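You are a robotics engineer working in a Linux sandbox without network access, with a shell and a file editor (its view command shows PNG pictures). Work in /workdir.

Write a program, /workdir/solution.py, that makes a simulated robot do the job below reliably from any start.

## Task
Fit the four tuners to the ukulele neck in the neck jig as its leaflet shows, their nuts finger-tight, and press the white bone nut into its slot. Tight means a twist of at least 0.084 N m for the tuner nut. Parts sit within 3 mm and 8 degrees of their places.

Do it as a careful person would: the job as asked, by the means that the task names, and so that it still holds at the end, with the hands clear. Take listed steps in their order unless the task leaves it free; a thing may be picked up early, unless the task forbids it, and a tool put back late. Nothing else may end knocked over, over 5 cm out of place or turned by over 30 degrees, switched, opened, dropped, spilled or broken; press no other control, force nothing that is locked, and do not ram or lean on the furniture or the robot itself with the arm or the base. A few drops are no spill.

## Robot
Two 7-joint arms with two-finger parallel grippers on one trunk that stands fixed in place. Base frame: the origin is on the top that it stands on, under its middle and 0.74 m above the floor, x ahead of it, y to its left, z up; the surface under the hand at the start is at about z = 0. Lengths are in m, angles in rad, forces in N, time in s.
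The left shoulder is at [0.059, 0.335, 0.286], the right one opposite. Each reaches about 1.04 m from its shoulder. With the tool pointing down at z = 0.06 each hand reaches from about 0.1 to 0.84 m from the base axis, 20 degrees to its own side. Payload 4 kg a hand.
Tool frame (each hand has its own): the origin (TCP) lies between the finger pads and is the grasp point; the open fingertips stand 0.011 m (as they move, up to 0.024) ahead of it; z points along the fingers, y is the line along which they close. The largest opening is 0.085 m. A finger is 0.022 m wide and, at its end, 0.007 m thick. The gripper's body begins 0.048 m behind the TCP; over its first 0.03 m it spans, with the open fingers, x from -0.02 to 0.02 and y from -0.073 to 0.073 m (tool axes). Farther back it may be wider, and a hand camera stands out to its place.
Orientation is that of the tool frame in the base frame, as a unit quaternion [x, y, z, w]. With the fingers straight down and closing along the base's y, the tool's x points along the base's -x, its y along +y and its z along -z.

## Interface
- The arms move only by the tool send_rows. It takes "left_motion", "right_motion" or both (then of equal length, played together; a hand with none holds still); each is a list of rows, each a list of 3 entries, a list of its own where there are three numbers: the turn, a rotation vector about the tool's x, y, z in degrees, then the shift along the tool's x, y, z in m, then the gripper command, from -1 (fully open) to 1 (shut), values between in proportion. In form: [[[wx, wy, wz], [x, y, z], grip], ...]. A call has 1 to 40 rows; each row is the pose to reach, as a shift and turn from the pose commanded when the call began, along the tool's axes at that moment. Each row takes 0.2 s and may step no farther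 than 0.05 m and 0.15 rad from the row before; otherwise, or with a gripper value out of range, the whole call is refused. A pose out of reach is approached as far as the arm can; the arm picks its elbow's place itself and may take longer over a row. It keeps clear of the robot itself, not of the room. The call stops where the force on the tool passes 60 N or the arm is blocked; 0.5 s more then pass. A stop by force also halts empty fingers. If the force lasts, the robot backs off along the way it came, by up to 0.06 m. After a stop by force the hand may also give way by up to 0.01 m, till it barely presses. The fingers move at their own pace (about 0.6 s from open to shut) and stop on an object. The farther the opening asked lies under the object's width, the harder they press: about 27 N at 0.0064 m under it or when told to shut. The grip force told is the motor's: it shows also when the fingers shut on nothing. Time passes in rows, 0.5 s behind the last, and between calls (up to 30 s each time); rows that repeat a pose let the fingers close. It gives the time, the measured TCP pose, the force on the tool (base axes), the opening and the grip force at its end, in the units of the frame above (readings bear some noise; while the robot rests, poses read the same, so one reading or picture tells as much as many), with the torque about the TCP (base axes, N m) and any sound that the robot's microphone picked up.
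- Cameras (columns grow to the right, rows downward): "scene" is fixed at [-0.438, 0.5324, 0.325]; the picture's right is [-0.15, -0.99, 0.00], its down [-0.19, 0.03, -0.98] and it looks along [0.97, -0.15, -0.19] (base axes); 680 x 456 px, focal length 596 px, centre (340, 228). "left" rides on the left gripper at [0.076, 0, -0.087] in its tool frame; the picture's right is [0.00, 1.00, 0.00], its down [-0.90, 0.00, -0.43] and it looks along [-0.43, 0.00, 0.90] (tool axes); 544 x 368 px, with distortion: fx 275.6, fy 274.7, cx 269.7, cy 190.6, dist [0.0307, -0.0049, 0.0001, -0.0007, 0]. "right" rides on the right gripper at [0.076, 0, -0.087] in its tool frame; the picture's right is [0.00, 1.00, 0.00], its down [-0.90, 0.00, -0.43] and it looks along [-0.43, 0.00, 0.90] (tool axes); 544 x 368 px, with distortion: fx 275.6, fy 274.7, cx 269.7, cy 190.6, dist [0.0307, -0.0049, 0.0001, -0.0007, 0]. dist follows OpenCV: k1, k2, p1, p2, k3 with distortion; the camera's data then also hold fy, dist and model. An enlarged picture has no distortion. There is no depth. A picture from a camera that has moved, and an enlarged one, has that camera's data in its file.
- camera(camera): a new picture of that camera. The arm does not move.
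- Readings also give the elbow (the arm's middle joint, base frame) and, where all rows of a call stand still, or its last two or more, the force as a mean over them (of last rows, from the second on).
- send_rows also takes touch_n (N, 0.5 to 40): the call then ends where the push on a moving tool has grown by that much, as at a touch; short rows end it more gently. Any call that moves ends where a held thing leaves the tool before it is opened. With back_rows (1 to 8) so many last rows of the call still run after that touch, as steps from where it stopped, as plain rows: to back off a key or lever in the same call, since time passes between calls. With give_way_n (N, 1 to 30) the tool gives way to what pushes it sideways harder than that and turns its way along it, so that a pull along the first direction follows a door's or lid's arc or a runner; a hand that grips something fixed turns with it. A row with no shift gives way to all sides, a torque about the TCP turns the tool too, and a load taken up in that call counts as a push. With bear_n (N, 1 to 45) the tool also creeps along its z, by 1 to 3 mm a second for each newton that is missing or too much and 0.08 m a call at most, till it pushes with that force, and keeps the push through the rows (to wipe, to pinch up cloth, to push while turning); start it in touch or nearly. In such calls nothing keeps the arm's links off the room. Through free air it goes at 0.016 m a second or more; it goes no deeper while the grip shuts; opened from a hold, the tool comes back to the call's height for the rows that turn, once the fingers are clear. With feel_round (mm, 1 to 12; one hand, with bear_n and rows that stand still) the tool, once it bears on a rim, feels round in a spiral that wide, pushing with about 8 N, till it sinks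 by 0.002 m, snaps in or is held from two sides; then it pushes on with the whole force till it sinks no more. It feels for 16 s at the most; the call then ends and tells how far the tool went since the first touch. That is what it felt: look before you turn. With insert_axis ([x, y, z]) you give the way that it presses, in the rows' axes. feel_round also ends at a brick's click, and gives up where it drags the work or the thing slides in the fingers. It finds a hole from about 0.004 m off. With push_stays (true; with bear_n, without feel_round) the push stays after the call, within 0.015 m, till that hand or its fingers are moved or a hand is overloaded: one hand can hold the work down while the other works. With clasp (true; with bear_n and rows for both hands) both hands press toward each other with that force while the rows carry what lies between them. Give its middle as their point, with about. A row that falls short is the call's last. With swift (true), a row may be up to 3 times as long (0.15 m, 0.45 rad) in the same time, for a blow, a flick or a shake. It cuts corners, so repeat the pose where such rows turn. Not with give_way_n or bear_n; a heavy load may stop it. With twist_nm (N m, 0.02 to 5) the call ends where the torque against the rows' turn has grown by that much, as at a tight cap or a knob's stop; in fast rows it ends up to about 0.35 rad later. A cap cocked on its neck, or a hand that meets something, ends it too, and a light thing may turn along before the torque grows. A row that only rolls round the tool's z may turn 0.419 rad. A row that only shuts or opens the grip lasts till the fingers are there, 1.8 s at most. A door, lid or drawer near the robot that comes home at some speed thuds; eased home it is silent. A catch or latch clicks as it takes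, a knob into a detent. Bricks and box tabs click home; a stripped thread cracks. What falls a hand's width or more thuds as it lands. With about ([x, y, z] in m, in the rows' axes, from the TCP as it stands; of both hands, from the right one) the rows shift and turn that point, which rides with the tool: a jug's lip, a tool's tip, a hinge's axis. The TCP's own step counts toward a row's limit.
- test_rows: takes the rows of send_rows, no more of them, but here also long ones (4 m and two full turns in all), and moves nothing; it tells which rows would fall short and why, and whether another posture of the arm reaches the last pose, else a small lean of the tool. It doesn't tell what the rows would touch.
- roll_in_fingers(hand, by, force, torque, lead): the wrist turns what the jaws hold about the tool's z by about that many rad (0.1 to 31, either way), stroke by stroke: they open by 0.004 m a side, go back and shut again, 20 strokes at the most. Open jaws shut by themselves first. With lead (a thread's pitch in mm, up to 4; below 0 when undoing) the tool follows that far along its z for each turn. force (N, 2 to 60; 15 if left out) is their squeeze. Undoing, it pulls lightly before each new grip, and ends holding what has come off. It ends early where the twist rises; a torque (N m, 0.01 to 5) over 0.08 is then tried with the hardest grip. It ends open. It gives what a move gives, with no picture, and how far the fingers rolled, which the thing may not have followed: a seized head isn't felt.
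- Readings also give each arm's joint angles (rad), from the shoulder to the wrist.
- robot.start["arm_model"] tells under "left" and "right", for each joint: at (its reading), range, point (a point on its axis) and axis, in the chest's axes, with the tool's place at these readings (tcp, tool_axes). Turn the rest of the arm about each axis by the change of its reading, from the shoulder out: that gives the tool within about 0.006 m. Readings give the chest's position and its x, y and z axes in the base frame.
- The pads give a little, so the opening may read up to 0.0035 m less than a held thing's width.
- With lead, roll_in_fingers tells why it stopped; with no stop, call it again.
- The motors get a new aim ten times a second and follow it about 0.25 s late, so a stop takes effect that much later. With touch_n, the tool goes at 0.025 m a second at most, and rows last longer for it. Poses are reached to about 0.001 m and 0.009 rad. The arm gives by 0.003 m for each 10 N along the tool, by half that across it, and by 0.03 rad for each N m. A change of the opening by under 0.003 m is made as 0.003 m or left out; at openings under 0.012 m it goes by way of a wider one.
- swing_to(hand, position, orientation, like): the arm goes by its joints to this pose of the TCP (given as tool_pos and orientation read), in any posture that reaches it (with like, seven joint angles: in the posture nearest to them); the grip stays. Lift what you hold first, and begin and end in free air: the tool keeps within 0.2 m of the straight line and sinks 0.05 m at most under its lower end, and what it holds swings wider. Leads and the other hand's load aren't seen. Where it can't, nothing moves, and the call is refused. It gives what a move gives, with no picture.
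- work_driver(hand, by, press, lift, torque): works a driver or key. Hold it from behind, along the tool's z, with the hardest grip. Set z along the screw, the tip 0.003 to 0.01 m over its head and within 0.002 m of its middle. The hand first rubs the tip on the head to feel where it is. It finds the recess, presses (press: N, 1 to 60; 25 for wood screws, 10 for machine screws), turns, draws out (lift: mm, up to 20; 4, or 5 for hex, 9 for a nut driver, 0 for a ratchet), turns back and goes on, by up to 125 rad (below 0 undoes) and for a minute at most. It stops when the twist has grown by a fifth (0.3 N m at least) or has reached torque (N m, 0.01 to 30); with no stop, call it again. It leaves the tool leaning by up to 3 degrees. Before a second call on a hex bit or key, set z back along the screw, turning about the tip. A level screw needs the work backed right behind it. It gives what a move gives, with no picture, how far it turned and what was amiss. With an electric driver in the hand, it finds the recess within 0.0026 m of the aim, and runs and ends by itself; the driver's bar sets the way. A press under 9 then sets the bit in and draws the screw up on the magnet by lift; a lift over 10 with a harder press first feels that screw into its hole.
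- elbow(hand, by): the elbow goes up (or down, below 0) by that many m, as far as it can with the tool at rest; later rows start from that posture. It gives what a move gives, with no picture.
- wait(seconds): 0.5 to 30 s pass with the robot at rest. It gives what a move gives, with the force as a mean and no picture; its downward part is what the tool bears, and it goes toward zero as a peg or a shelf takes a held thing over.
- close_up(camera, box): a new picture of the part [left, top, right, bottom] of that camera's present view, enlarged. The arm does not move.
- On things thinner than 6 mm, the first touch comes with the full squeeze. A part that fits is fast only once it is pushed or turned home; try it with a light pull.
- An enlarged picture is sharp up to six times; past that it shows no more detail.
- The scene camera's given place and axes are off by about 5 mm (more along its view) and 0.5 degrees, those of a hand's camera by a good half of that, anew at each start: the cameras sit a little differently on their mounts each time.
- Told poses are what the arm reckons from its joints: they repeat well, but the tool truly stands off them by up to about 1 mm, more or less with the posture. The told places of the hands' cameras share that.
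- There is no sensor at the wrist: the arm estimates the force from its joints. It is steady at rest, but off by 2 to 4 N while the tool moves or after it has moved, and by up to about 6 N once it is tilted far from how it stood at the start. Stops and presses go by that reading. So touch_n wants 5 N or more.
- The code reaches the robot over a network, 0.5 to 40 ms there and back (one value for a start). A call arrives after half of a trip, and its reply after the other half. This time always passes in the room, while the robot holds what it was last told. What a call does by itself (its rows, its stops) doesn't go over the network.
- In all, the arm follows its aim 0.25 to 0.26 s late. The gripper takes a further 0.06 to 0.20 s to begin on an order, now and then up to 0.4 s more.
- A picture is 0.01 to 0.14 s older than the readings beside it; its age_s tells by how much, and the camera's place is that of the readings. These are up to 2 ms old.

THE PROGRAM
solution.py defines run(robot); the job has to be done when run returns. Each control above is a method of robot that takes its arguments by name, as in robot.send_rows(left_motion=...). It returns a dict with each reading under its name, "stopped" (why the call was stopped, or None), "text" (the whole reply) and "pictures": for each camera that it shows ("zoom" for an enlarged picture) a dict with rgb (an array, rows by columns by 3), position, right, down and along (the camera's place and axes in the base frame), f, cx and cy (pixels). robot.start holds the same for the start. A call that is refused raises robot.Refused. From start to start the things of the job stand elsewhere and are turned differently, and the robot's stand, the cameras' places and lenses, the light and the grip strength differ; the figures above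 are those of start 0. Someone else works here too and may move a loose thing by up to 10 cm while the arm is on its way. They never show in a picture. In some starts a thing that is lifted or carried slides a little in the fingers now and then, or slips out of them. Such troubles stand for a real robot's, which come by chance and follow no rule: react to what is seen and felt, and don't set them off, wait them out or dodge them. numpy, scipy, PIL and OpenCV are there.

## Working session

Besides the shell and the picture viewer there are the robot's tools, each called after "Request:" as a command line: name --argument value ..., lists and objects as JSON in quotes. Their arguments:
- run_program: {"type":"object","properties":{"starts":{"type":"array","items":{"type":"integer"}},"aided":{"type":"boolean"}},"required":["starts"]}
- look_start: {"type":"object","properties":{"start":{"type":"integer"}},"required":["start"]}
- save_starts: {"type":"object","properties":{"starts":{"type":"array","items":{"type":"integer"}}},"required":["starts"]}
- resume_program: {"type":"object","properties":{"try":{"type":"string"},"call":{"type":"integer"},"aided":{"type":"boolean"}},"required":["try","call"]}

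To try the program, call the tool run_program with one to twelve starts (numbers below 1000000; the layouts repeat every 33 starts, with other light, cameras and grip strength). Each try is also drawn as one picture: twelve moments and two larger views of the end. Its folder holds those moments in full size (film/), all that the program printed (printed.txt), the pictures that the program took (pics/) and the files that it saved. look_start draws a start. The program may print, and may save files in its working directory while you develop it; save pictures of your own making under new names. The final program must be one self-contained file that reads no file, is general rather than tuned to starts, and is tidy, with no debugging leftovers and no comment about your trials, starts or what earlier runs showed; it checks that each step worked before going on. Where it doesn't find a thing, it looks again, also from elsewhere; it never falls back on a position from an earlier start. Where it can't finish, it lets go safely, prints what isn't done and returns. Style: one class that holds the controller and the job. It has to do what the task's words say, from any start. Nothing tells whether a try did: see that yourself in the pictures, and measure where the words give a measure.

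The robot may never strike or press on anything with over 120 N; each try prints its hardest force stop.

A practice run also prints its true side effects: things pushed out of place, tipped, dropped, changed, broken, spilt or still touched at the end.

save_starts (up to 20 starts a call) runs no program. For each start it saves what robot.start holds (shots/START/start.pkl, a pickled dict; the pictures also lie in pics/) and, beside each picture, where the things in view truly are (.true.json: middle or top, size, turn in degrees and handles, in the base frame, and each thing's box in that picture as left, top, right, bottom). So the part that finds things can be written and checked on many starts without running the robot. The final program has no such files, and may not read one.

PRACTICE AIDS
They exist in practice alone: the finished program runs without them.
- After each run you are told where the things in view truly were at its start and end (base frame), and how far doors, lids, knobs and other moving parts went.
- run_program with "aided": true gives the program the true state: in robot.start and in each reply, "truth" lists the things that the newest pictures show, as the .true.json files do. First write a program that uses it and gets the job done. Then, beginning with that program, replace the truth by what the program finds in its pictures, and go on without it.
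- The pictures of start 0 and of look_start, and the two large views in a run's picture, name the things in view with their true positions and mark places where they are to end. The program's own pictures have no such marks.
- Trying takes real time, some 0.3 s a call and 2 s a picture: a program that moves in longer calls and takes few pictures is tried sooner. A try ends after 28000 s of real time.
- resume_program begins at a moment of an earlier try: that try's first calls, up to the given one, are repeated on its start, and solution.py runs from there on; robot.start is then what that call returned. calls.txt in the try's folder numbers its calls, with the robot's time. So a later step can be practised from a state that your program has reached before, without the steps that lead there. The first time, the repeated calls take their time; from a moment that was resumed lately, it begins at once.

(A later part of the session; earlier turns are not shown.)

View /workdir/dev/m.png

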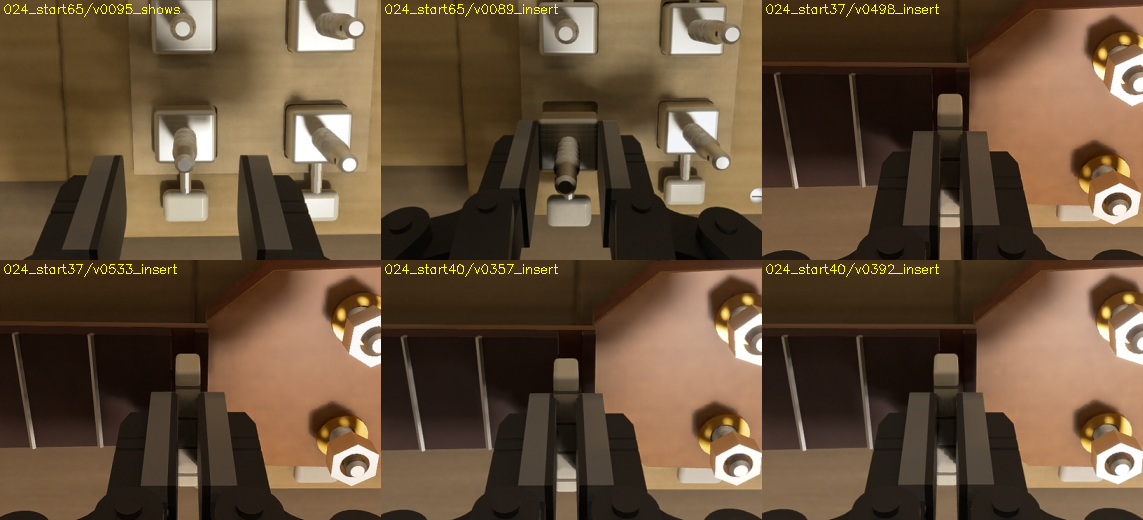

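```bash
cd /workdir; grep -h "^held bone" runs/024*/log.txt | tr '\n' ' ' | sed 's/held bone nut//g; s/  */ /g; s/ -\?0\. / /g'| cut -c1-900; echo; grep -E "^#|^grasp|^pinp" runs/024_start47/log.txt | awk '/^#278 /,/^#300 /' | sed -E 's/ F\[[^]]*\] T//' | cut -c1-150; grep -E "^#33[4-9]" runs/024_start47/log.txt | cut -c1-140;  grep -E "^#" runs/024_start58/log.txt | awk '/^#116 /,/^#128 /' | sed -E 's/ F\[[^]]*\] T//' | cut -c1-150
```

```text
 0.51 [ 1.0989 0. 0. ] 0.52 [-0.0069 0. 0. ] 0.7 [4.9652 0. 0. ] 0.39 [1.6946 0. 0. ] 0.61 [ 5.3578 0. 0. ] 0.68 [4.9316 0. 0. ] 0.66 [5.102 0. 0. ] 0.7 [4.7993 0. 0. ] 0.7 [4.6561 0. 0. ] 0.69 [4.2084 0. 0. ] 0.44 [1.7433 0. 0. ] 0.55 [ 0.3415 0. 0. ] 0.59 [ 0.6389 -0. -0. ] 0.64 [ 4.7136 0. 0. ] 0.5 [0.6694 0. 0. ] 

#278 t517.9 send_ l n1  p[0.24, 0.1138, 0.092] w0.0212 f0 q[0.86, 0.34, -0.01, 2.34, 0.0, 0.46, 0.0] 
#279 t519.3 send_ l n1  p[0.24, 0.1137, 0.0925] w0.0705 f0 q[0.86, 0.34, -0.01, 2.34, 0.0, 0.46, 0.0] 
#280 t520.8 swing l n0  p[0.2001, 0.1611, 0.1504] w0.0705 f0 q[0.84, 0.05, -0.03, 2.42, -0.0, 0.67, 0.0] 
#281 t524.5 swing l n0  p[-0.0444, 0.1366, 0.1498] w0.0705 f0 q[2.02, 0.06, -0.04, 2.41, 0.0, 0.67, 1.0] 
#282 swing_to REFUSED it found no way there; nothing moved
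#283 t525.4 swing l n0  p[-0.0442, 0.1365, 0.1498] w0.0705 f0 q[2.02, 0.06, -0.04, 2.41, 0.0, 0.67, 1.0] 
#284 t526.1 swing l n0  p[-0.0442, 0.1365, 0.1498] w0.0705 f0 q[2.02, 0.06, -0.04, 2.41, 0.0, 0.67, 1.0] 
#285 swing_to REFUSED it found no way there; nothing moved
#286 t526.9 swing l n0  p[-0.0442, 0.1365, 0.1498] w0.0705 f0 q[2.02, 0.06, -0.04, 2.41, 0.0, 0.67, 1.0] 
#287 t527.6 swing l n0  p[-0.0442, 0.1365, 0.1498] w0.0705 f0 q[2.02, 0.06, -0.04, 2.41, 0.0, 0.67, 1.0] 
#288 swing_to REFUSED it found no way there; nothing moved
#289 t528.5 send_ l n1  p[-0.0442, 0.1365, 0.1498] w0.0705 f0 q[2.02, 0.06, -0.04, 2.41, 0.0, 0.67, 1.0] 
#290 t529.3 swing l n0  p[-0.0442, 0.1365, 0.1498] w0.0705 f0 q[2.02, 0.06, -0.04, 2.41, 0.0, 0.67, 1.0] 
#291 t530.1 swing l n0  p[-0.0625, 0.1468, 0.1498] w0.0709 f0 q[2.06, 0.07, -0.09, 2.41, 0.01, 0.67, 0.99] 
#292 swing_to REFUSED it found no way there; nothing moved
#293 swing_to REFUSED it found no way there; nothing moved
#294 swing_to REFUSED it found no way there; nothing moved
#295 t531.2 send_ l n1  p[-0.0622, 0.147, 0.1498] w0.0705 f0 q[2.06, 0.06, -0.09, 2.41, 0.0, 0.67, 1.0] 
#296 swing_to REFUSED it found no way there; nothing moved
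#297 t532.1 swing l n0  p[-0.0622, 0.147, 0.1497] w0.0705 f0 q[2.06, 0.06, -0.09, 2.41, 0.0, 0.67, 1.0] 
#298 t532.9 swing l n0  p[-0.0542, 0.1416, 0.1497] w0.0705 f0 q[2.04, 0.06, -0.07, 2.41, 0.0, 0.67, 1.0] 
#299 swing_to REFUSED it found no way there; nothing moved
#300 swing_to REFUSED it found no way there; nothing moved
#334 t557.5 send_ l n24  p[-0.0753, 0.0312, 0.0928] F[1.0, 0.2, 0.2] T w0.0127 f33 q[2.18, 0.5, 0.04, 2.05, 0.22, 0.78, 0.62] left hand out 
#335 picture v0335_insert
#336 t558.3 send_ l n30  p[-0.0753, 0.0312, 0.0926] F[0.8, 0.1, 0.2] T w0.0127 f34 q[2.18, 0.5, 0.04, 2.05, 0.22, 0.78, 0.62] left hand out 
#337 t566.0 send_ l n40 {'touch_n': 7.0} p[-0.0541, 0.037, 0.0908] F[-0.7, 1.0, 1.4] T[-0.15, -0.06, -0.17] w0.0127 f34 q[2.91, 1.58, 2.04, 
#338 send_rows REFUSED row 1 steps farther than a row can; nothing moved
#339 swing_to REFUSED it found no way there; nothing moved
#116 t221.1 send_ r n1  p[0.2699, 0.0398, 0.0871] w0.0000 f23 q[1.08, 0.57, 0.04, 1.89, -0.03, 0.68, -2.59] 
#117 t225.1 send_ r n1  p[0.2697, 0.04, 0.0875] w0.0708 f0 q[1.08, 0.57, 0.04, 1.89, -0.03, 0.69, -2.6] 
#118 t225.8 send_ r n1  p[0.2693, 0.0395, 0.0921] w0.0708 f0 q[1.08, 0.56, 0.04, 1.89, -0.03, 0.7, -2.6] 
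#119 t227.6 swing r n0  p[0.3597, -0.0929, 0.0923] w0.0708 f0 q[0.71, 0.49, 0.05, 2.03, -0.04, 0.63, -2.72] 
#120 picture v0120_pinpoint
#121 picture v0121_pinpoint_washer
#122 t229.6 send_ r n3  p[0.3997, -0.023, 0.0915] w0.0708 f0 q[0.76, 0.62, 0.04, 1.77, -0.03, 0.76, -2.8] 
#123 picture v0123_pinpoint_washer
#124 t230.7 send_ r n3  p[0.3592, -0.0923, 0.0922] w0.0708 f0 q[0.7, 0.49, 0.04, 2.03, -0.04, 0.62, -2.73] 
#125 t233.2 send_ r n1  p[0.3595, -0.0919, 0.092] w0.0708 f0 q[0.7, 0.49, 0.04, 2.02, -0.03, 0.63, -2.73] 
#126 t239.5 swing r n0  p[0.3649, -0.1004, 0.0922] w0.0708 f0 q[0.29, 0.59, -0.02, 1.99, -0.59, 0.81, -0.8] 
#127 picture v0127_pinpoint_washer
#128 t240.7 send_ r n3  p[0.3242, -0.0302, 0.092] w0.0708 f0 q[0.46, 0.57, -0.07, 2.02, -0.66, 0.7, -0.94] 
```

```bash
cd /workdir; grep -E "^grasp .* nut|^pinpoint nut" runs/024_start47/log.txt | tail -2; grep -E "^#" runs/024_start47/log.txt | awk '/^#31[0-9] /,/^#334 /' | sed -E 's/ F\[[^]]*\] T//' | cut -c1-130 | tail -22; grep -E "REFUSED" -B1 runs/024_start58/log.txt runs/024_start47/log.txt -h | head -6 | cut -c1-150; ls runs/024_start47/film; python3 - <<'E'
import cv2,glob,numpy as np
f=sorted(glob.glob('/workdir/runs/024_start47/film/*'))
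a=[cv2.imread(x) for x in (f[0],f[-1])]
cv2.imwrite('/workdir/dev/m.png',np.hstack(a))
E
```

```text
pinpoint nut True [-0.0822  0.028   0.      0.0904] [-0.0821  0.0279  0.      0.0887]
grasp left nut [-0.0881  0.0273  0.0272] z axis [ 0.2464  0.0219 -0.9689] offset [ 0.9278  0.     27.8312]
#313 swing_to REFUSED it found no way there; nothing moved
#314 t542.8 swing l n0  p[-0.1541, 0.0659, 0.102] w0.0709 f0 q[2.2, 0.4, -0.06, 2.15, 0.04, 0.59, 0.77] 
#315 swing_to REFUSED it found no way there; nothing moved
#316 t543.6 swing l n0  p[-0.1573, 0.0683, 0.102] w0.0705 f0 q[2.21, 0.41, -0.07, 2.15, 0.04, 0.59, 0.77] 
#317 swing_to REFUSED it found no way there; nothing moved
#318 t544.5 send_ l n1  p[-0.1571, 0.0683, 0.1019] w0.0705 f0 q[2.21, 0.41, -0.07, 2.15, 0.04, 0.59, 0.77] 
#319 swing_to REFUSED it found no way there; nothing moved
#320 t545.4 swing l n0  p[-0.1605, 0.0719, 0.1019] w0.0705 f0 q[2.22, 0.4, -0.06, 2.15, 0.04, 0.59, 0.73] 
#321 swing_to REFUSED it found no way there; nothing moved
#322 t546.3 swing l n0  p[-0.1643, 0.0743, 0.102] w0.0705 f0 q[2.24, 0.4, -0.06, 2.15, 0.04, 0.59, 0.7] 
#323 swing_to REFUSED it found no way there; nothing moved
#324 t547.3 send_ l n1  p[-0.1641, 0.0743, 0.1019] w0.0705 f0 q[2.24, 0.4, -0.06, 2.15, 0.04, 0.59, 0.7] 
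#325 t548.8 swing l n0  p[-0.0879, 0.0276, 0.0918] w0.0705 f0 q[2.22, 0.51, 0.03, 2.04, 0.26, 0.77, 0.66] 
#326 picture v0326_pinpoint
#327 t550.4 send_ l n1  p[-0.0882, 0.027, 0.0871] w0.0224 f0 q[2.22, 0.52, 0.03, 2.04, 0.26, 0.76, 0.65] 
#328 t553.9 send_ l n15 {'touch_n': 7.0} p[-0.0879, 0.0273, 0.0269][-0.18, -0.02, -0.12] w0.0224 f0 q[2.23, 0.67, 0.04, 2.08, 0.3,
#329 t554.9 send_ l n1  p[-0.088, 0.0272, 0.027] w0.0127 f34 q[2.23, 0.67, 0.04, 2.08, 0.3, 0.58, 0.59] 
#330 t556.4 send_ l n5  p[-0.088, 0.0274, 0.0921] w0.0127 f34 q[2.22, 0.51, 0.02, 2.04, 0.26, 0.77, 0.66] 
#331 swing_to REFUSED it found no way there; nothing moved
#332 swing_to REFUSED it found no way there; nothing moved
#333 swing_to REFUSED it found no way there; nothing moved
#334 t557.5 send_ l n24  p[-0.0753, 0.0312, 0.0928] w0.0127 f33 q[2.18, 0.5, 0.04, 2.05, 0.22, 0.78, 0.62] left hand out of reach,
grasped True
#138 swing_to REFUSED it found no way there; nothing moved
--
#140 t258.2 swing r n0  p[0.207, -0.023, 0.1018] F[1.3, 0.9, 1.6] T w0.0156 f25 q[1.12, 0.4, -0.0, 2.15, 0.0, 0.59, -0.92] 
#141 swing_to REFUSED it found no way there; nothing moved
--
00_0s.png
01_28s.png
02_61s.png
03_90s.png
04_118s.png
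05_148s.png
06_181s.png
07_247s.png
08_307s.png
09_379s.png
10_478s.png
11_586s.png
```

View /workdir/dev/m.png

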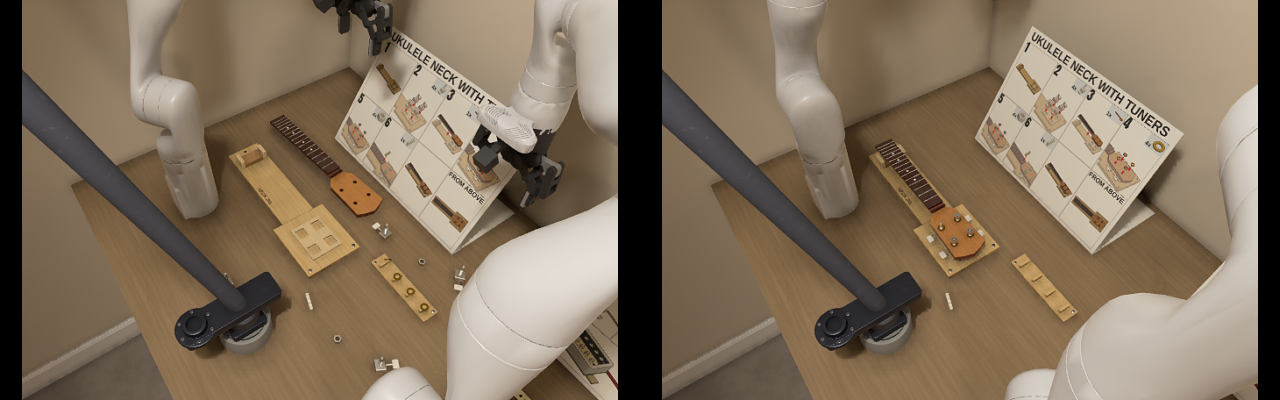

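```bash
cd /workdir; wc -l dev/src/*; cat dev/src/a_vision.py
```

```text
  433 dev/src/a_vision.py
  324 dev/src/b_control.py
  305 dev/src/c_fetch.py
  197 dev/src/d_job.py
 1259 total
"""Fit four tuners, their washers and nuts, and the bone nut to a ukulele neck.

Parts are found by matching their outlines in the pictures of the hand cameras.
Each camera is calibrated on the jig, and every part is measured again in the
fingers, right above its place, before it is put in.
"""
import itertools
from types import SimpleNamespace

import cv2
import numpy as np
from scipy import ndimage, optimize
from scipy.spatial.transform import Rotation

MM = 0.001
UP = np.array([0.0, 0.0, 1.0])
HANDS = ("left", "right")


# ---------------------------------------------------------------- geometry

def turn(vector):
    return Rotation.from_rotvec(vector).as_matrix()


def turn_of(matrix):
    return Rotation.from_matrix(matrix).as_rotvec()


def wrap(angle, period=2 * np.pi):
    return (angle + period / 2) % period - period / 2


def heading(angle):
    return np.array([np.cos(angle), np.sin(angle), 0.0])


def bearing(vector):
    return np.arctan2(vector[1], vector[0])


def gap(a, b):
    """Level distance between two points."""
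    return np.hypot(a[0] - b[0], a[1] - b[1])


def tilt_of(axes):
    """The angle between the third of these axes and the vertical."""
    return np.arccos(min(1.0, abs(axes[2, 2])))


def tool_down(yaw, lean=0.0):
    """Fingers down and the camera looking toward yaw; they lean that way by lean."""
    return turn(UP * yaw) @ turn([0, -lean, 0]) @ np.diag([-1.0, 1.0, -1.0])


def fingertip(width):
    """How far the fingertips stand ahead of the TCP at this opening."""
    return np.sqrt(0.05715 ** 2 - (width / 2 - 0.006) ** 2) - 0.03295


def attitude(pose):
    """A pose is x, y, z, yaw and perhaps two tilts about the base's x and y."""
    level = turn(UP * pose[3])
    return turn([pose[4], pose[5], 0]) @ level if len(pose) > 4 else level


def spot(pose, *local_mm):
    """A point of a thing, given in mm in its own frame."""
    return pose[:3] + attitude(pose) @ np.array(local_mm) * MM


def carried(outline, position, axes):
    return np.hstack([outline[:, :3] @ axes.T + position, outline[:, 3:] @ axes.T])


def placed(outline, pose):
    return carried(outline, pose[:3], attitude(pose))


# An outline has a point and a tangent in each row; its thing lies to the left.

def path(corners, z, step, inset=0.0, closed=True):
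    corners = np.array(corners, float)
    rows = []
    for a, b in list(zip(corners, np.roll(corners, -1, 0)))[:None if closed else -1]:
        length = np.linalg.norm(b - a)
        along = (b - a) / length
        for s in np.linspace(inset, length - inset, max(2, round(length / step))):
            rows.append([*(a + s * along) * MM, z * MM, *along, 0])
    return np.array(rows)


def box(x, y, length, width, z, step, inset=0.0, hole=False):
    corners = [(x + i * length / 2, y + j * width / 2)
               for i, j in ((-1, -1), (1, -1), (1, 1), (-1, 1))]
    return path(corners[::-1] if hole else corners, z, step, inset)


def circle(x, y, radius, z, count, hole=False):
    a = np.arange(count) * 2 * np.pi / count
    sense = -1 if hole else 1
    return np.stack([(x + radius * np.cos(a)) * MM, (y + radius * np.sin(a)) * MM,
                     np.full(count, z * MM), -sense * np.sin(a), sense * np.cos(a), 0 * a], 1)


# ---------------------------------------------------------------- the kit
# Sizes in mm. Each thing's origin is on its underside. The jig and the neck
# have theirs amid the four posts, with x toward the heel.

POSTS = [(-24, -20), (-24, 20), (24, -20), (24, 20)]
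JIG_CORNERS = [(69, 39), (69, 63), (-69, 63), (-69, -63), (69, -63), (69, -39), (320, -39), (320, 39)]
JIG = np.vstack([path(JIG_CORNERS, 12, 6, 3)] + [box(x, y, 23, 21, 15, 6, 3, hole=True) for x, y in POSTS])
JIG_RIM = np.vstack([path([(69, 50), (69, 63), (0, 63)], 12, 1, 1.5, closed=False),
                     path([(0, -63), (69, -63), (69, -50)], 12, 1, 1.5, closed=False)])
PLATE = np.vstack([box(0, 0, 88, 72, 15, 2.5, 2)]
                  + [box(x, y, 23, 21, 15, 2.5, 3, hole=True) for x, y in POSTS])
HEAD_CORNERS = [(66, 18), (48, 33), (-52, 37), (-60.5, 18), (-66, 0),
                (-60.5, -18), (-52, -37), (48, -33), (66, -18)]
HEAD_RIM = path(HEAD_CORNERS, 12, 2.5, 1.5, closed=False)
HEAD = np.vstack([HEAD_RIM] + [circle(x, y, 4.6, 12, 20, hole=True) for x, y in POSTS])
HEAD_NEAR = HEAD[HEAD[:, 0] > 0.008]
LIP = path([(66, -18), (66, 18)], 20, 0.5, 1.5, closed=False)
RACK = box(0, 0, 160, 36, 6, 3, 2)
BUTTON = box(27.6, 0, 13.6, 16.9, 5.6, 1, 2.5)
TUNER = np.vstack([box(0, 0, 19.4, 21, 10, 1.5, 2), BUTTON[::2],
                   path([(12, -1.7), (20, -1.7)], 6, 1.5, closed=False),
                   path([(20, 1.7), (12, 1.7)], 6, 1.5, closed=False)])
TUNER_ENDS = np.vstack([box(0, 0, 19.4, 21, 10, 0.7, 2), BUTTON])
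TUNER_ENDS = TUNER_ENDS[(np.abs(TUNER_ENDS[:, 1]) > 0.004) & (np.abs(TUNER_ENDS[:, 1]) < 0.01)]
POST_TOP = circle(0, 0, 3, 41.3, 36)
POST_FACE = circle(0, 0, 2.25, 42, 36)
NUT = np.vstack([path([7.5 * heading(a)[:2] for a in np.radians(np.arange(0, 360, 60))], 6, 1, 0.8),
                 circle(0, 0, 4.22, 6, 26, hole=True)])
WASHER_RIM = circle(0, 0, 7.9, 1.5, 48)
WASHER = np.vstack([circle(0, 0, 7.85, 1.8, 48), circle(0, 0, 4.35, 1.8, 26, hole=True)])
BONE = np.vstack([box(0, 0, 5.8, 35.8, 10, 1.2, 0.8),
                  path([(2.9, 17.9), (-2.9, 17.9)], 10, 0.4, 0.8, closed=False),
                  path([(-2.9, -17.9), (2.9, -17.9)], 10, 0.4, 0.8, closed=False)])

# The level faces that a loose part may lie on.
JIG_TOPS = [path(JIG_CORNERS, 12, 3), box(0, 0, 88, 72, 15, 3)]
NECK_TOPS = [path(HEAD_CORNERS, 12, 3), path([(66, -18), (310, -23), (310, 23), (66, 18)], 20, 3)]
RACK_TOPS = [box(0, 0, 160, 36, 6, 3)] + [box(x, 0, 6, 24, 14, 1.5) for x in (-60, -20, 20, 60)]

# Weights of red, green and blue that make a material stand out from the rest.
PALE = np.array([-0.7, 0.0, 1.0])
PINE = np.array([0.0, 1.0, -0.3])
PLY = np.array([0.0, 0.0, 1.0])
ORANGE = np.array([1.6, -0.8, -0.3])
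BRASS = np.array([0.0, 1.0, -1.0])
BRASS_OR_GLARE = np.array([BRASS, [0.0, 0.4, 0.0]]).T


def kind(outline, material, period, score, width, hold, turns, in_hand, play):
    """How to know a part and how to take it.

    It looks the same every period degrees, and is sure from this score on. It is
    width wide between the pads, the fingertips come to its point hold, and the
    hand may be turned against it by any of turns. The camera then sees in_hand of
    it, and it may sit off by play: mm along the tool's axes, then mrad about them.
    """
    return SimpleNamespace(outline=outline, material=material, period=np.radians(period), score=score,
                           width=width * MM, hold=np.array(hold) * MM, turns=np.radians(turns),
                           in_hand=in_hand, play=np.array(play) * MM + 1e-6)


KINDS = {
    "tuner": kind(TUNER, PALE, 360, 0.62, 22, (0, 0, 4), (0, 180), TUNER_ENDS, (2, 0, 0.1, 0, 2, 0)),
    "neck": kind(HEAD, ORANGE, 360, 0.62, 36, (95, 0, 4), (0,), HEAD_NEAR, (2, 0.2, 0.2, 2, 20, 20)),
    "washer": kind(WASHER, BRASS_OR_GLARE, 10, 0.5, 16, (0, 0, 0), range(0, 360, 6), WASHER, (2, 0.1, 0.3, 5, 30, 0)),
    "nut": kind(NUT, PALE, 60, 0.8, 13, (0, 0, 1), range(0, 360, 60), NUT, (2, 0.1, 0, 0, 0, 0)),
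    "bone nut": kind(BONE, PALE, 180, 0.84, 6, (0, 0, 5), (90, 270), BONE, (2, 0, 0, 0, 0, 0))}


def fitting(z, hover, field, marks, mark_z, material, entry, slack):
    """How to put a part in, with lengths in mm.

    It is let down to the height z on the jig. When it hovers so high over that, a
    picture of field (x and z from its seat, and radius) shows it and one of the marks,
    whose origin is at mark_z. The last entry of the way down is gone by touch, and
    the part is in if no more than slack of it is left.
    """
    return SimpleNamespace(z=z, hover=hover * MM, field=np.array(field) * MM, marks=marks, mark_z=mark_z,
                           material=material, entry=entry * MM, slack=slack * MM)


FITTINGS = {
    "tuner": fitting(12, 16, (0, 20, 48), [PLATE], 0, PLY, 7, 1.5),
    "neck": fitting(24, 36, (40, 36, 40), [JIG_RIM], 0, PINE, 34, 26),
    "washer": fitting(36, 44, (0, 32, 26), [POST_TOP, POST_FACE], 12, PALE, 22, 2),
    "nut": fitting(45, 35, (0, 23, 24), [POST_TOP, POST_FACE], 12, PALE, 13, 2.5),
    "bone nut": fitting(41, 12, (0, 7, 36), [LIP], 24, ORANGE, 7, 1.8)}
SLOT = (73, 0)          # the bone nut's place on the jig
HEAD_TOP = 36           # heights on the jig, in mm
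WASHER_TOP = 38
BONE_TOP = 50
PITCH = 1.25            # of the tuners' thread
THREAD = 7              # the way of a nut from where it takes to the washer
TWIST = 0.13            # N m, to be safely over finger-tight


# ---------------------------------------------------------------- vision

FRAME = np.array([544, 368])        # size of a hand camera's picture
FOCUS = 275.0                       # and its focal length, roughly
CONTRAST = 0.025                    # an edge counts in full if it is well over this steep


def camera_axes(picture):
    return np.array([picture["right"], picture["down"], picture["along"]]).T


def mounted(view, mount):
    """The view with its camera at this place and with these axes in the tool's frame."""
    view.eye, view.axes = view.tcp + view.tool @ mount[0], view.tool @ mount[1]
    return view


def project(view, points):
    c = (points - view.eye) @ view.axes
    return view.centre + view.f * c[..., :2] / np.maximum(c[..., 2:], 1e-3)


def unproject(view, pixels, z):
    flat = (np.asarray(pixels, float) - view.centre) / view.f
    ray = np.concatenate([flat, np.ones_like(flat[..., :1])], -1) @ view.axes.T
    return view.eye + ray * (z - view.eye[2]) / np.minimum(ray[..., 2:], -1e-3)


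def visible(view, points):
    """Which points are in the picture and not behind a finger."""
    pixels = project(view, points)
    seen = np.all((pixels > 2) & (pixels < np.array(view.size) - 3), -1)
    eye = (view.eye - view.tcp) @ view.tool
    ray = (points - view.eye) @ view.tool + 1e-9
    inner, tip = view.width / 2, fingertip(view.width)
    for x, y0, y1, z0, z1 in ((0.012, inner + 0.0008, inner + 0.009, tip - 0.04, tip + 0.001),
                              (0.009, inner + 0.007, inner + 0.022, tip - 0.04, tip - 0.004),
                              (0.02, min(inner, 0.012 + inner / 2), inner + 0.06, -0.07, tip - 0.03)):
        for side in (-1, 1):
            a = (np.array([-x, side * y0, z0]) - eye) / ray
            b = (np.array([x, side * y1, z1]) - eye) / ray
            enter, leave = np.minimum(a, b).max(-1), np.maximum(a, b).min(-1)
            seen &= (enter > leave) | (enter > 1)
    return seen


def from_above(view, centre, z, half, step):
    """The log colours of a level square as seen from straight above."""
    ticks = np.arange(-half, half + 1) * step
    x, y = np.meshgrid(centre[0] + ticks, centre[1] + ticks)
    points = np.stack([x, y, np.full_like(x, z)], -1)
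    pixels = project(view, points).astype(np.float32)
    shrink = step * view.f / np.linalg.norm(points[half, half] - view.eye)
    smooth = cv2.GaussianBlur(view.rgb, (0, 0), max(0.5, 0.4 * shrink))
    colours = cv2.remap(smooth, pixels[..., 0], pixels[..., 1], cv2.INTER_LINEAR,
                        borderMode=cv2.BORDER_REPLICATE)
    return np.log(colours + 10), points, visible(view, points)


def matches(view, outlines, material, centre, radius, step):
    """How well each outline fits the picture for each level shift of it; 1 is a full score."""
    level = np.median(outlines[0][:, 2])
    shapes = []
    for edges in outlines:
        ends = np.array([edges[:, :3], edges[:, :3] + 1e-4 * edges[:, 3:]])
        flat, ahead = (unproject(view, project(view, ends), level) if radius < 0.1 else ends)[..., :2]
        tangents = (ahead - flat) / (np.linalg.norm(ahead - flat, axis=1, keepdims=True) + 1e-12)
        shapes.append((np.rint((flat - centre[:2]) / step).astype(int), tangents))
    arm = max(np.abs(cells).max() for cells, _ in shapes)
    span = int(np.ceil(radius / step))
    colours, _, seen = from_above(view, centre, level, span + arm, step)
    scores = np.full((len(shapes), 2 * span + 1, 2 * span + 1), -1.0, np.float32)
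    for weights in material.reshape(3, -1).T:
        shade = (colours @ weights).astype(np.float32)
        slope = np.stack([ndimage.gaussian_filter(shade, 1.0, order=o) for o in ((0, 1), (1, 0))], -1)
        slope /= np.sqrt(np.sum(slope ** 2, -1, keepdims=True) + CONTRAST ** 2)
        slope *= ndimage.binary_erosion(seen)[..., None]
        for score, (cells, tangents) in zip(scores, shapes):
            (x0, y0), (x1, y1) = cells.min(0), cells.max(0)
            stencil = np.zeros((y1 - y0 + 1, x1 - x0 + 1, 2), np.float32)
            np.add.at(stencil, (cells[:, 1] - y0, cells[:, 0] - x0), tangents[:, ::-1] * [-1, 1])
            part = np.ascontiguousarray(slope[arm + y0:arm + y1 + 2 * span + 1, arm + x0:arm + x1 + 2 * span + 1])
            np.maximum(score, cv2.matchTemplate(part, stencil, cv2.TM_CCORR) / len(cells), out=score)
    return scores


def peaks(scores, poses, step, count=1):
    """The best of these matches, each as its score and its pose moved to where it fits."""
    best, found = scores.max(0), []
    for _ in range(count):
        _, score, _, (i, j) = cv2.minMaxLoc(best)
        pose = poses[scores[:, j, i].argmax()].copy()
        pose[:2] += (np.array([i, j]) - len(best) // 2) * step
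        found.append((score, pose))
        cv2.circle(best, (i, j), int(0.012 / step), -1.0, -1)
    return found


def search(view, outline, material, centre, radius, yaws, step, count=1):
    """The best level poses of an outline near centre, as (score, pose)."""
    poses = [np.r_[centre[:3], yaw] for yaw in yaws]
    scores = matches(view, [placed(outline, pose) for pose in poses], material, centre, radius, step)
    return peaks(scores, poses, step, count)


def brass_spots(view, centre, radius):
    """Rough poses of the washers near centre, known by their colour."""
    step = 0.0007
    colours, points, seen = from_above(view, centre, centre[2], int(radius / step), step)
    usual = np.median(np.log(view.rgb[::4, ::4] + 10) @ BRASS)
    labels, count = ndimage.label(ndimage.binary_fill_holes(seen & (colours @ BRASS > usual + 0.6)))
    spots = [points[labels == k] for k in 1 + np.flatnonzero(np.bincount(labels.ravel())[1:] > 120)]
    return [np.r_[s.mean(0), 0] for s in spots if np.ptp(s, axis=0).max() < 0.024]


def edge_points(view, edges, material, reach):
    """Where the picture's edge lies across each outline point, and how clear it is."""
    pixels = project(view, edges[:, :3])
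    along = project(view, edges[:, :3] + 1e-4 * edges[:, 3:]) - pixels
    along /= np.linalg.norm(along, axis=1, keepdims=True) + 1e-12
    outward = along[:, ::-1] * [-1, 1]
    offsets = np.arange(-reach - 3, reach + 3.1, 0.5)
    profile = 0
    for k in range(-2, 3):
        at = ((pixels + k * along)[:, None] + outward[:, None] * offsets[:, None]).astype(np.float32)
        profile = profile + cv2.remap(view.rgb, at[..., 0], at[..., 1], cv2.INTER_LINEAR,
                                      borderMode=cv2.BORDER_REPLICATE) / 5
    shades = (profile / (profile.mean(1, keepdims=True) + 10)) @ material.reshape(3, -1)
    fall = -2 * ndimage.gaussian_filter1d(shades, 1.8, axis=1, order=1)[:, 5:-5].min(-1)
    rows, peak = np.arange(len(edges)), np.argmax(fall[:, 1:-1], 1) + 1
    a, b, c = (fall[rows, peak + k] for k in (-1, 0, 1))
    offset = offsets[peak + 5] + 0.25 * np.clip((a - c) / np.minimum(a - 2 * b + c, -1e-9), -2, 2)
    clear = np.clip((b - 0.008) / 0.025, 0, 1) * (b >= a) * (b >= c)
    return pixels + outward * offset[:, None], outward, clear * visible(view, edges[:, :3])


def fit(views, shape, guess, spread, material, reaches=(6, 3, 2), start=None):
    """Refine guess till shape(values, view) lies on the edges of the pictures.

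    Gives the values and the share of the visible outline that has an edge.
    """
    guess, spread = np.array(guess, float), np.array(spread, float)
    values = guess if start is None else start
    for reach in reaches:
        found = [edge_points(v, shape(values, v), material, reach) for v in views]
        clear = np.concatenate([f[2] for f in found])

        def misses(trial):
            return np.concatenate([np.sum((project(v, shape(trial, v)[:, :3]) - at) * outward, 1)
                                   for v, (at, outward, _) in zip(views, found)])

        miss = misses(values)
        jacobian = np.stack([(misses(values + 0.001 * d) - miss) * 1000 for d in np.diag(spread)], 1)
        step = np.zeros(len(values))
        for k in range(8):
            weight = clear / (1 + ((miss + jacobian @ step) / max(0.6, reach / 1.5 ** k)) ** 2)
            step = -np.linalg.solve(jacobian.T @ (jacobian * weight[:, None]) + np.eye(len(step)),
                                    jacobian.T @ (weight * miss) + (values - guess) / spread)
        values = values + step * spread
    shown = sum(visible(v, shape(values, v)[:, :3]).sum() for v in views)
    near = np.abs(miss + jacobian @ step) < 1.5
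    return values, np.sum(clear * near) / max(shown, 0.3 * len(clear))


def fit_pose(views, outline, guess, spread, material, reaches=(6, 3, 2)):
    return fit(views, lambda pose, _: placed(outline, pose), guess, spread, material, reaches)


def washer_edges(position, axes, view):
    """The outline of a washer's top, taken down to its foot where the camera sees its side."""
    edges = carried(WASHER, position, axes)
    facing = np.sum(np.cross(edges[:, 3:], axes[:, 2]) * (view.eye - edges[:, :3]), 1) > 0
    return edges - np.outer(facing, np.r_[1.6 * MM * axes[:, 2], 0, 0, 0])


def find_washer(views, near):
    """A washer's height and tilt from two pictures, and the share of its outline that they show."""
    def shape(values, view):
        # The arm may stand a little off its told pose in the second picture.
        return washer_edges(values[:3] + np.r_[values[6:], 0] * (view is views[1]), attitude(values), view)

    fits, step = [], 0.0006
    for tilt in [(0, 0)] + [0.8 * heading(a)[:2] for a in np.radians(np.arange(0, 360, 45))]:
        found = []
        for z in near[2] + np.arange(-12, 13, 3) * MM:
            pose = np.r_[unproject(views[0], project(views[0], near[:3]), z), 0, tilt]
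            scores = sum(matches(view, [washer_edges(pose[:3], attitude(pose), view)], BRASS_OR_GLARE,
                                 pose, 0.014, step) for view in views)
            found += peaks(scores, [pose], step)
        fits.append(fit(views, shape, np.r_[max(found, key=lambda f: f[0])[1], 0, 0],
                        [0.002, 0.002, 0.004, 1e-6, 0.3, 0.3, 0.0005, 0.0005], BRASS_OR_GLARE, (6, 4, 3, 2)))
    values, share = max(fits, key=lambda f: f[1])
    return values[:6], share


def finger_edges(width):
    """The edges of the fingertips that their camera sees against the jig, in the tool's frame."""
    inner, tip = width / 2 / MM, fingertip(width) / MM - 0.4
    right = np.vstack([path([(9.7, inner + 1), (9.7, inner + 5.5)], tip, 0.4, closed=False),
                       path([(-4.7, inner), (7.7, inner)], tip, 0.6, closed=False)])
    return np.vstack([right, right * [1, -1, 1, -1, 1, -1]])


def fit_mount(views, seen, told):
    """The camera's mount and the jig's pose that explain pictures of the plate and the fingers.

    seen holds the plate's pose in each view, as that view's camera was placed so far.
    The arm may stand a little off its told pose in each of them.
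    """
    def mount(values):
        return told[0] + values[:3], turn(values[3:6]) @ told[1]

    def shape(values, view):
        offset, axes = mount(values)
        eye, off = view.tcp + view.tool @ offset, values[11:].reshape(-1, 3)[[v is view for v in views]][0]
        plate = placed(PLATE, values[6:10] + np.r_[off, 0]) - np.r_[eye, 0, 0, 0]
        # Halfway along their rays the fingers' edges look the same and aren't hidden by the fingers.
        fingers = (carried(finger_edges(values[10]), view.tcp, view.tool) - np.r_[eye, 0, 0, 0]) / 2
        # A camera off its place sees the same as one on it would of a moved scene.
        return carried(np.vstack([plate, fingers]), view.eye, view.axes @ (view.tool @ axes).T)

    def misses(values):
        pixels = [project(v, shape(values, v)[:len(PLATE):6, :3]) - project(v, placed(PLATE, pose)[::6, :3])
                  for v, pose in zip(views, seen)]
        return np.r_[np.ravel(pixels), (values - guess) / spread]

    guess = np.r_[np.zeros(6), np.mean(seen, 0) * [1, 1, 0, 1], views[0].width, np.zeros(3 * len(views))]
    spread = np.r_[[0.004] * 3, [0.008] * 3, 0.02, 0.02, 0.0007, 0.1, 0.001, [0.0004] * 3 * len(views)]
    start = optimize.least_squares(misses, guess, x_scale=spread).x
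    values, share = fit(views, shape, guess, spread, PLY, (10, 6, 3, 2), start)
    return mount(values), values[6:10], share
```

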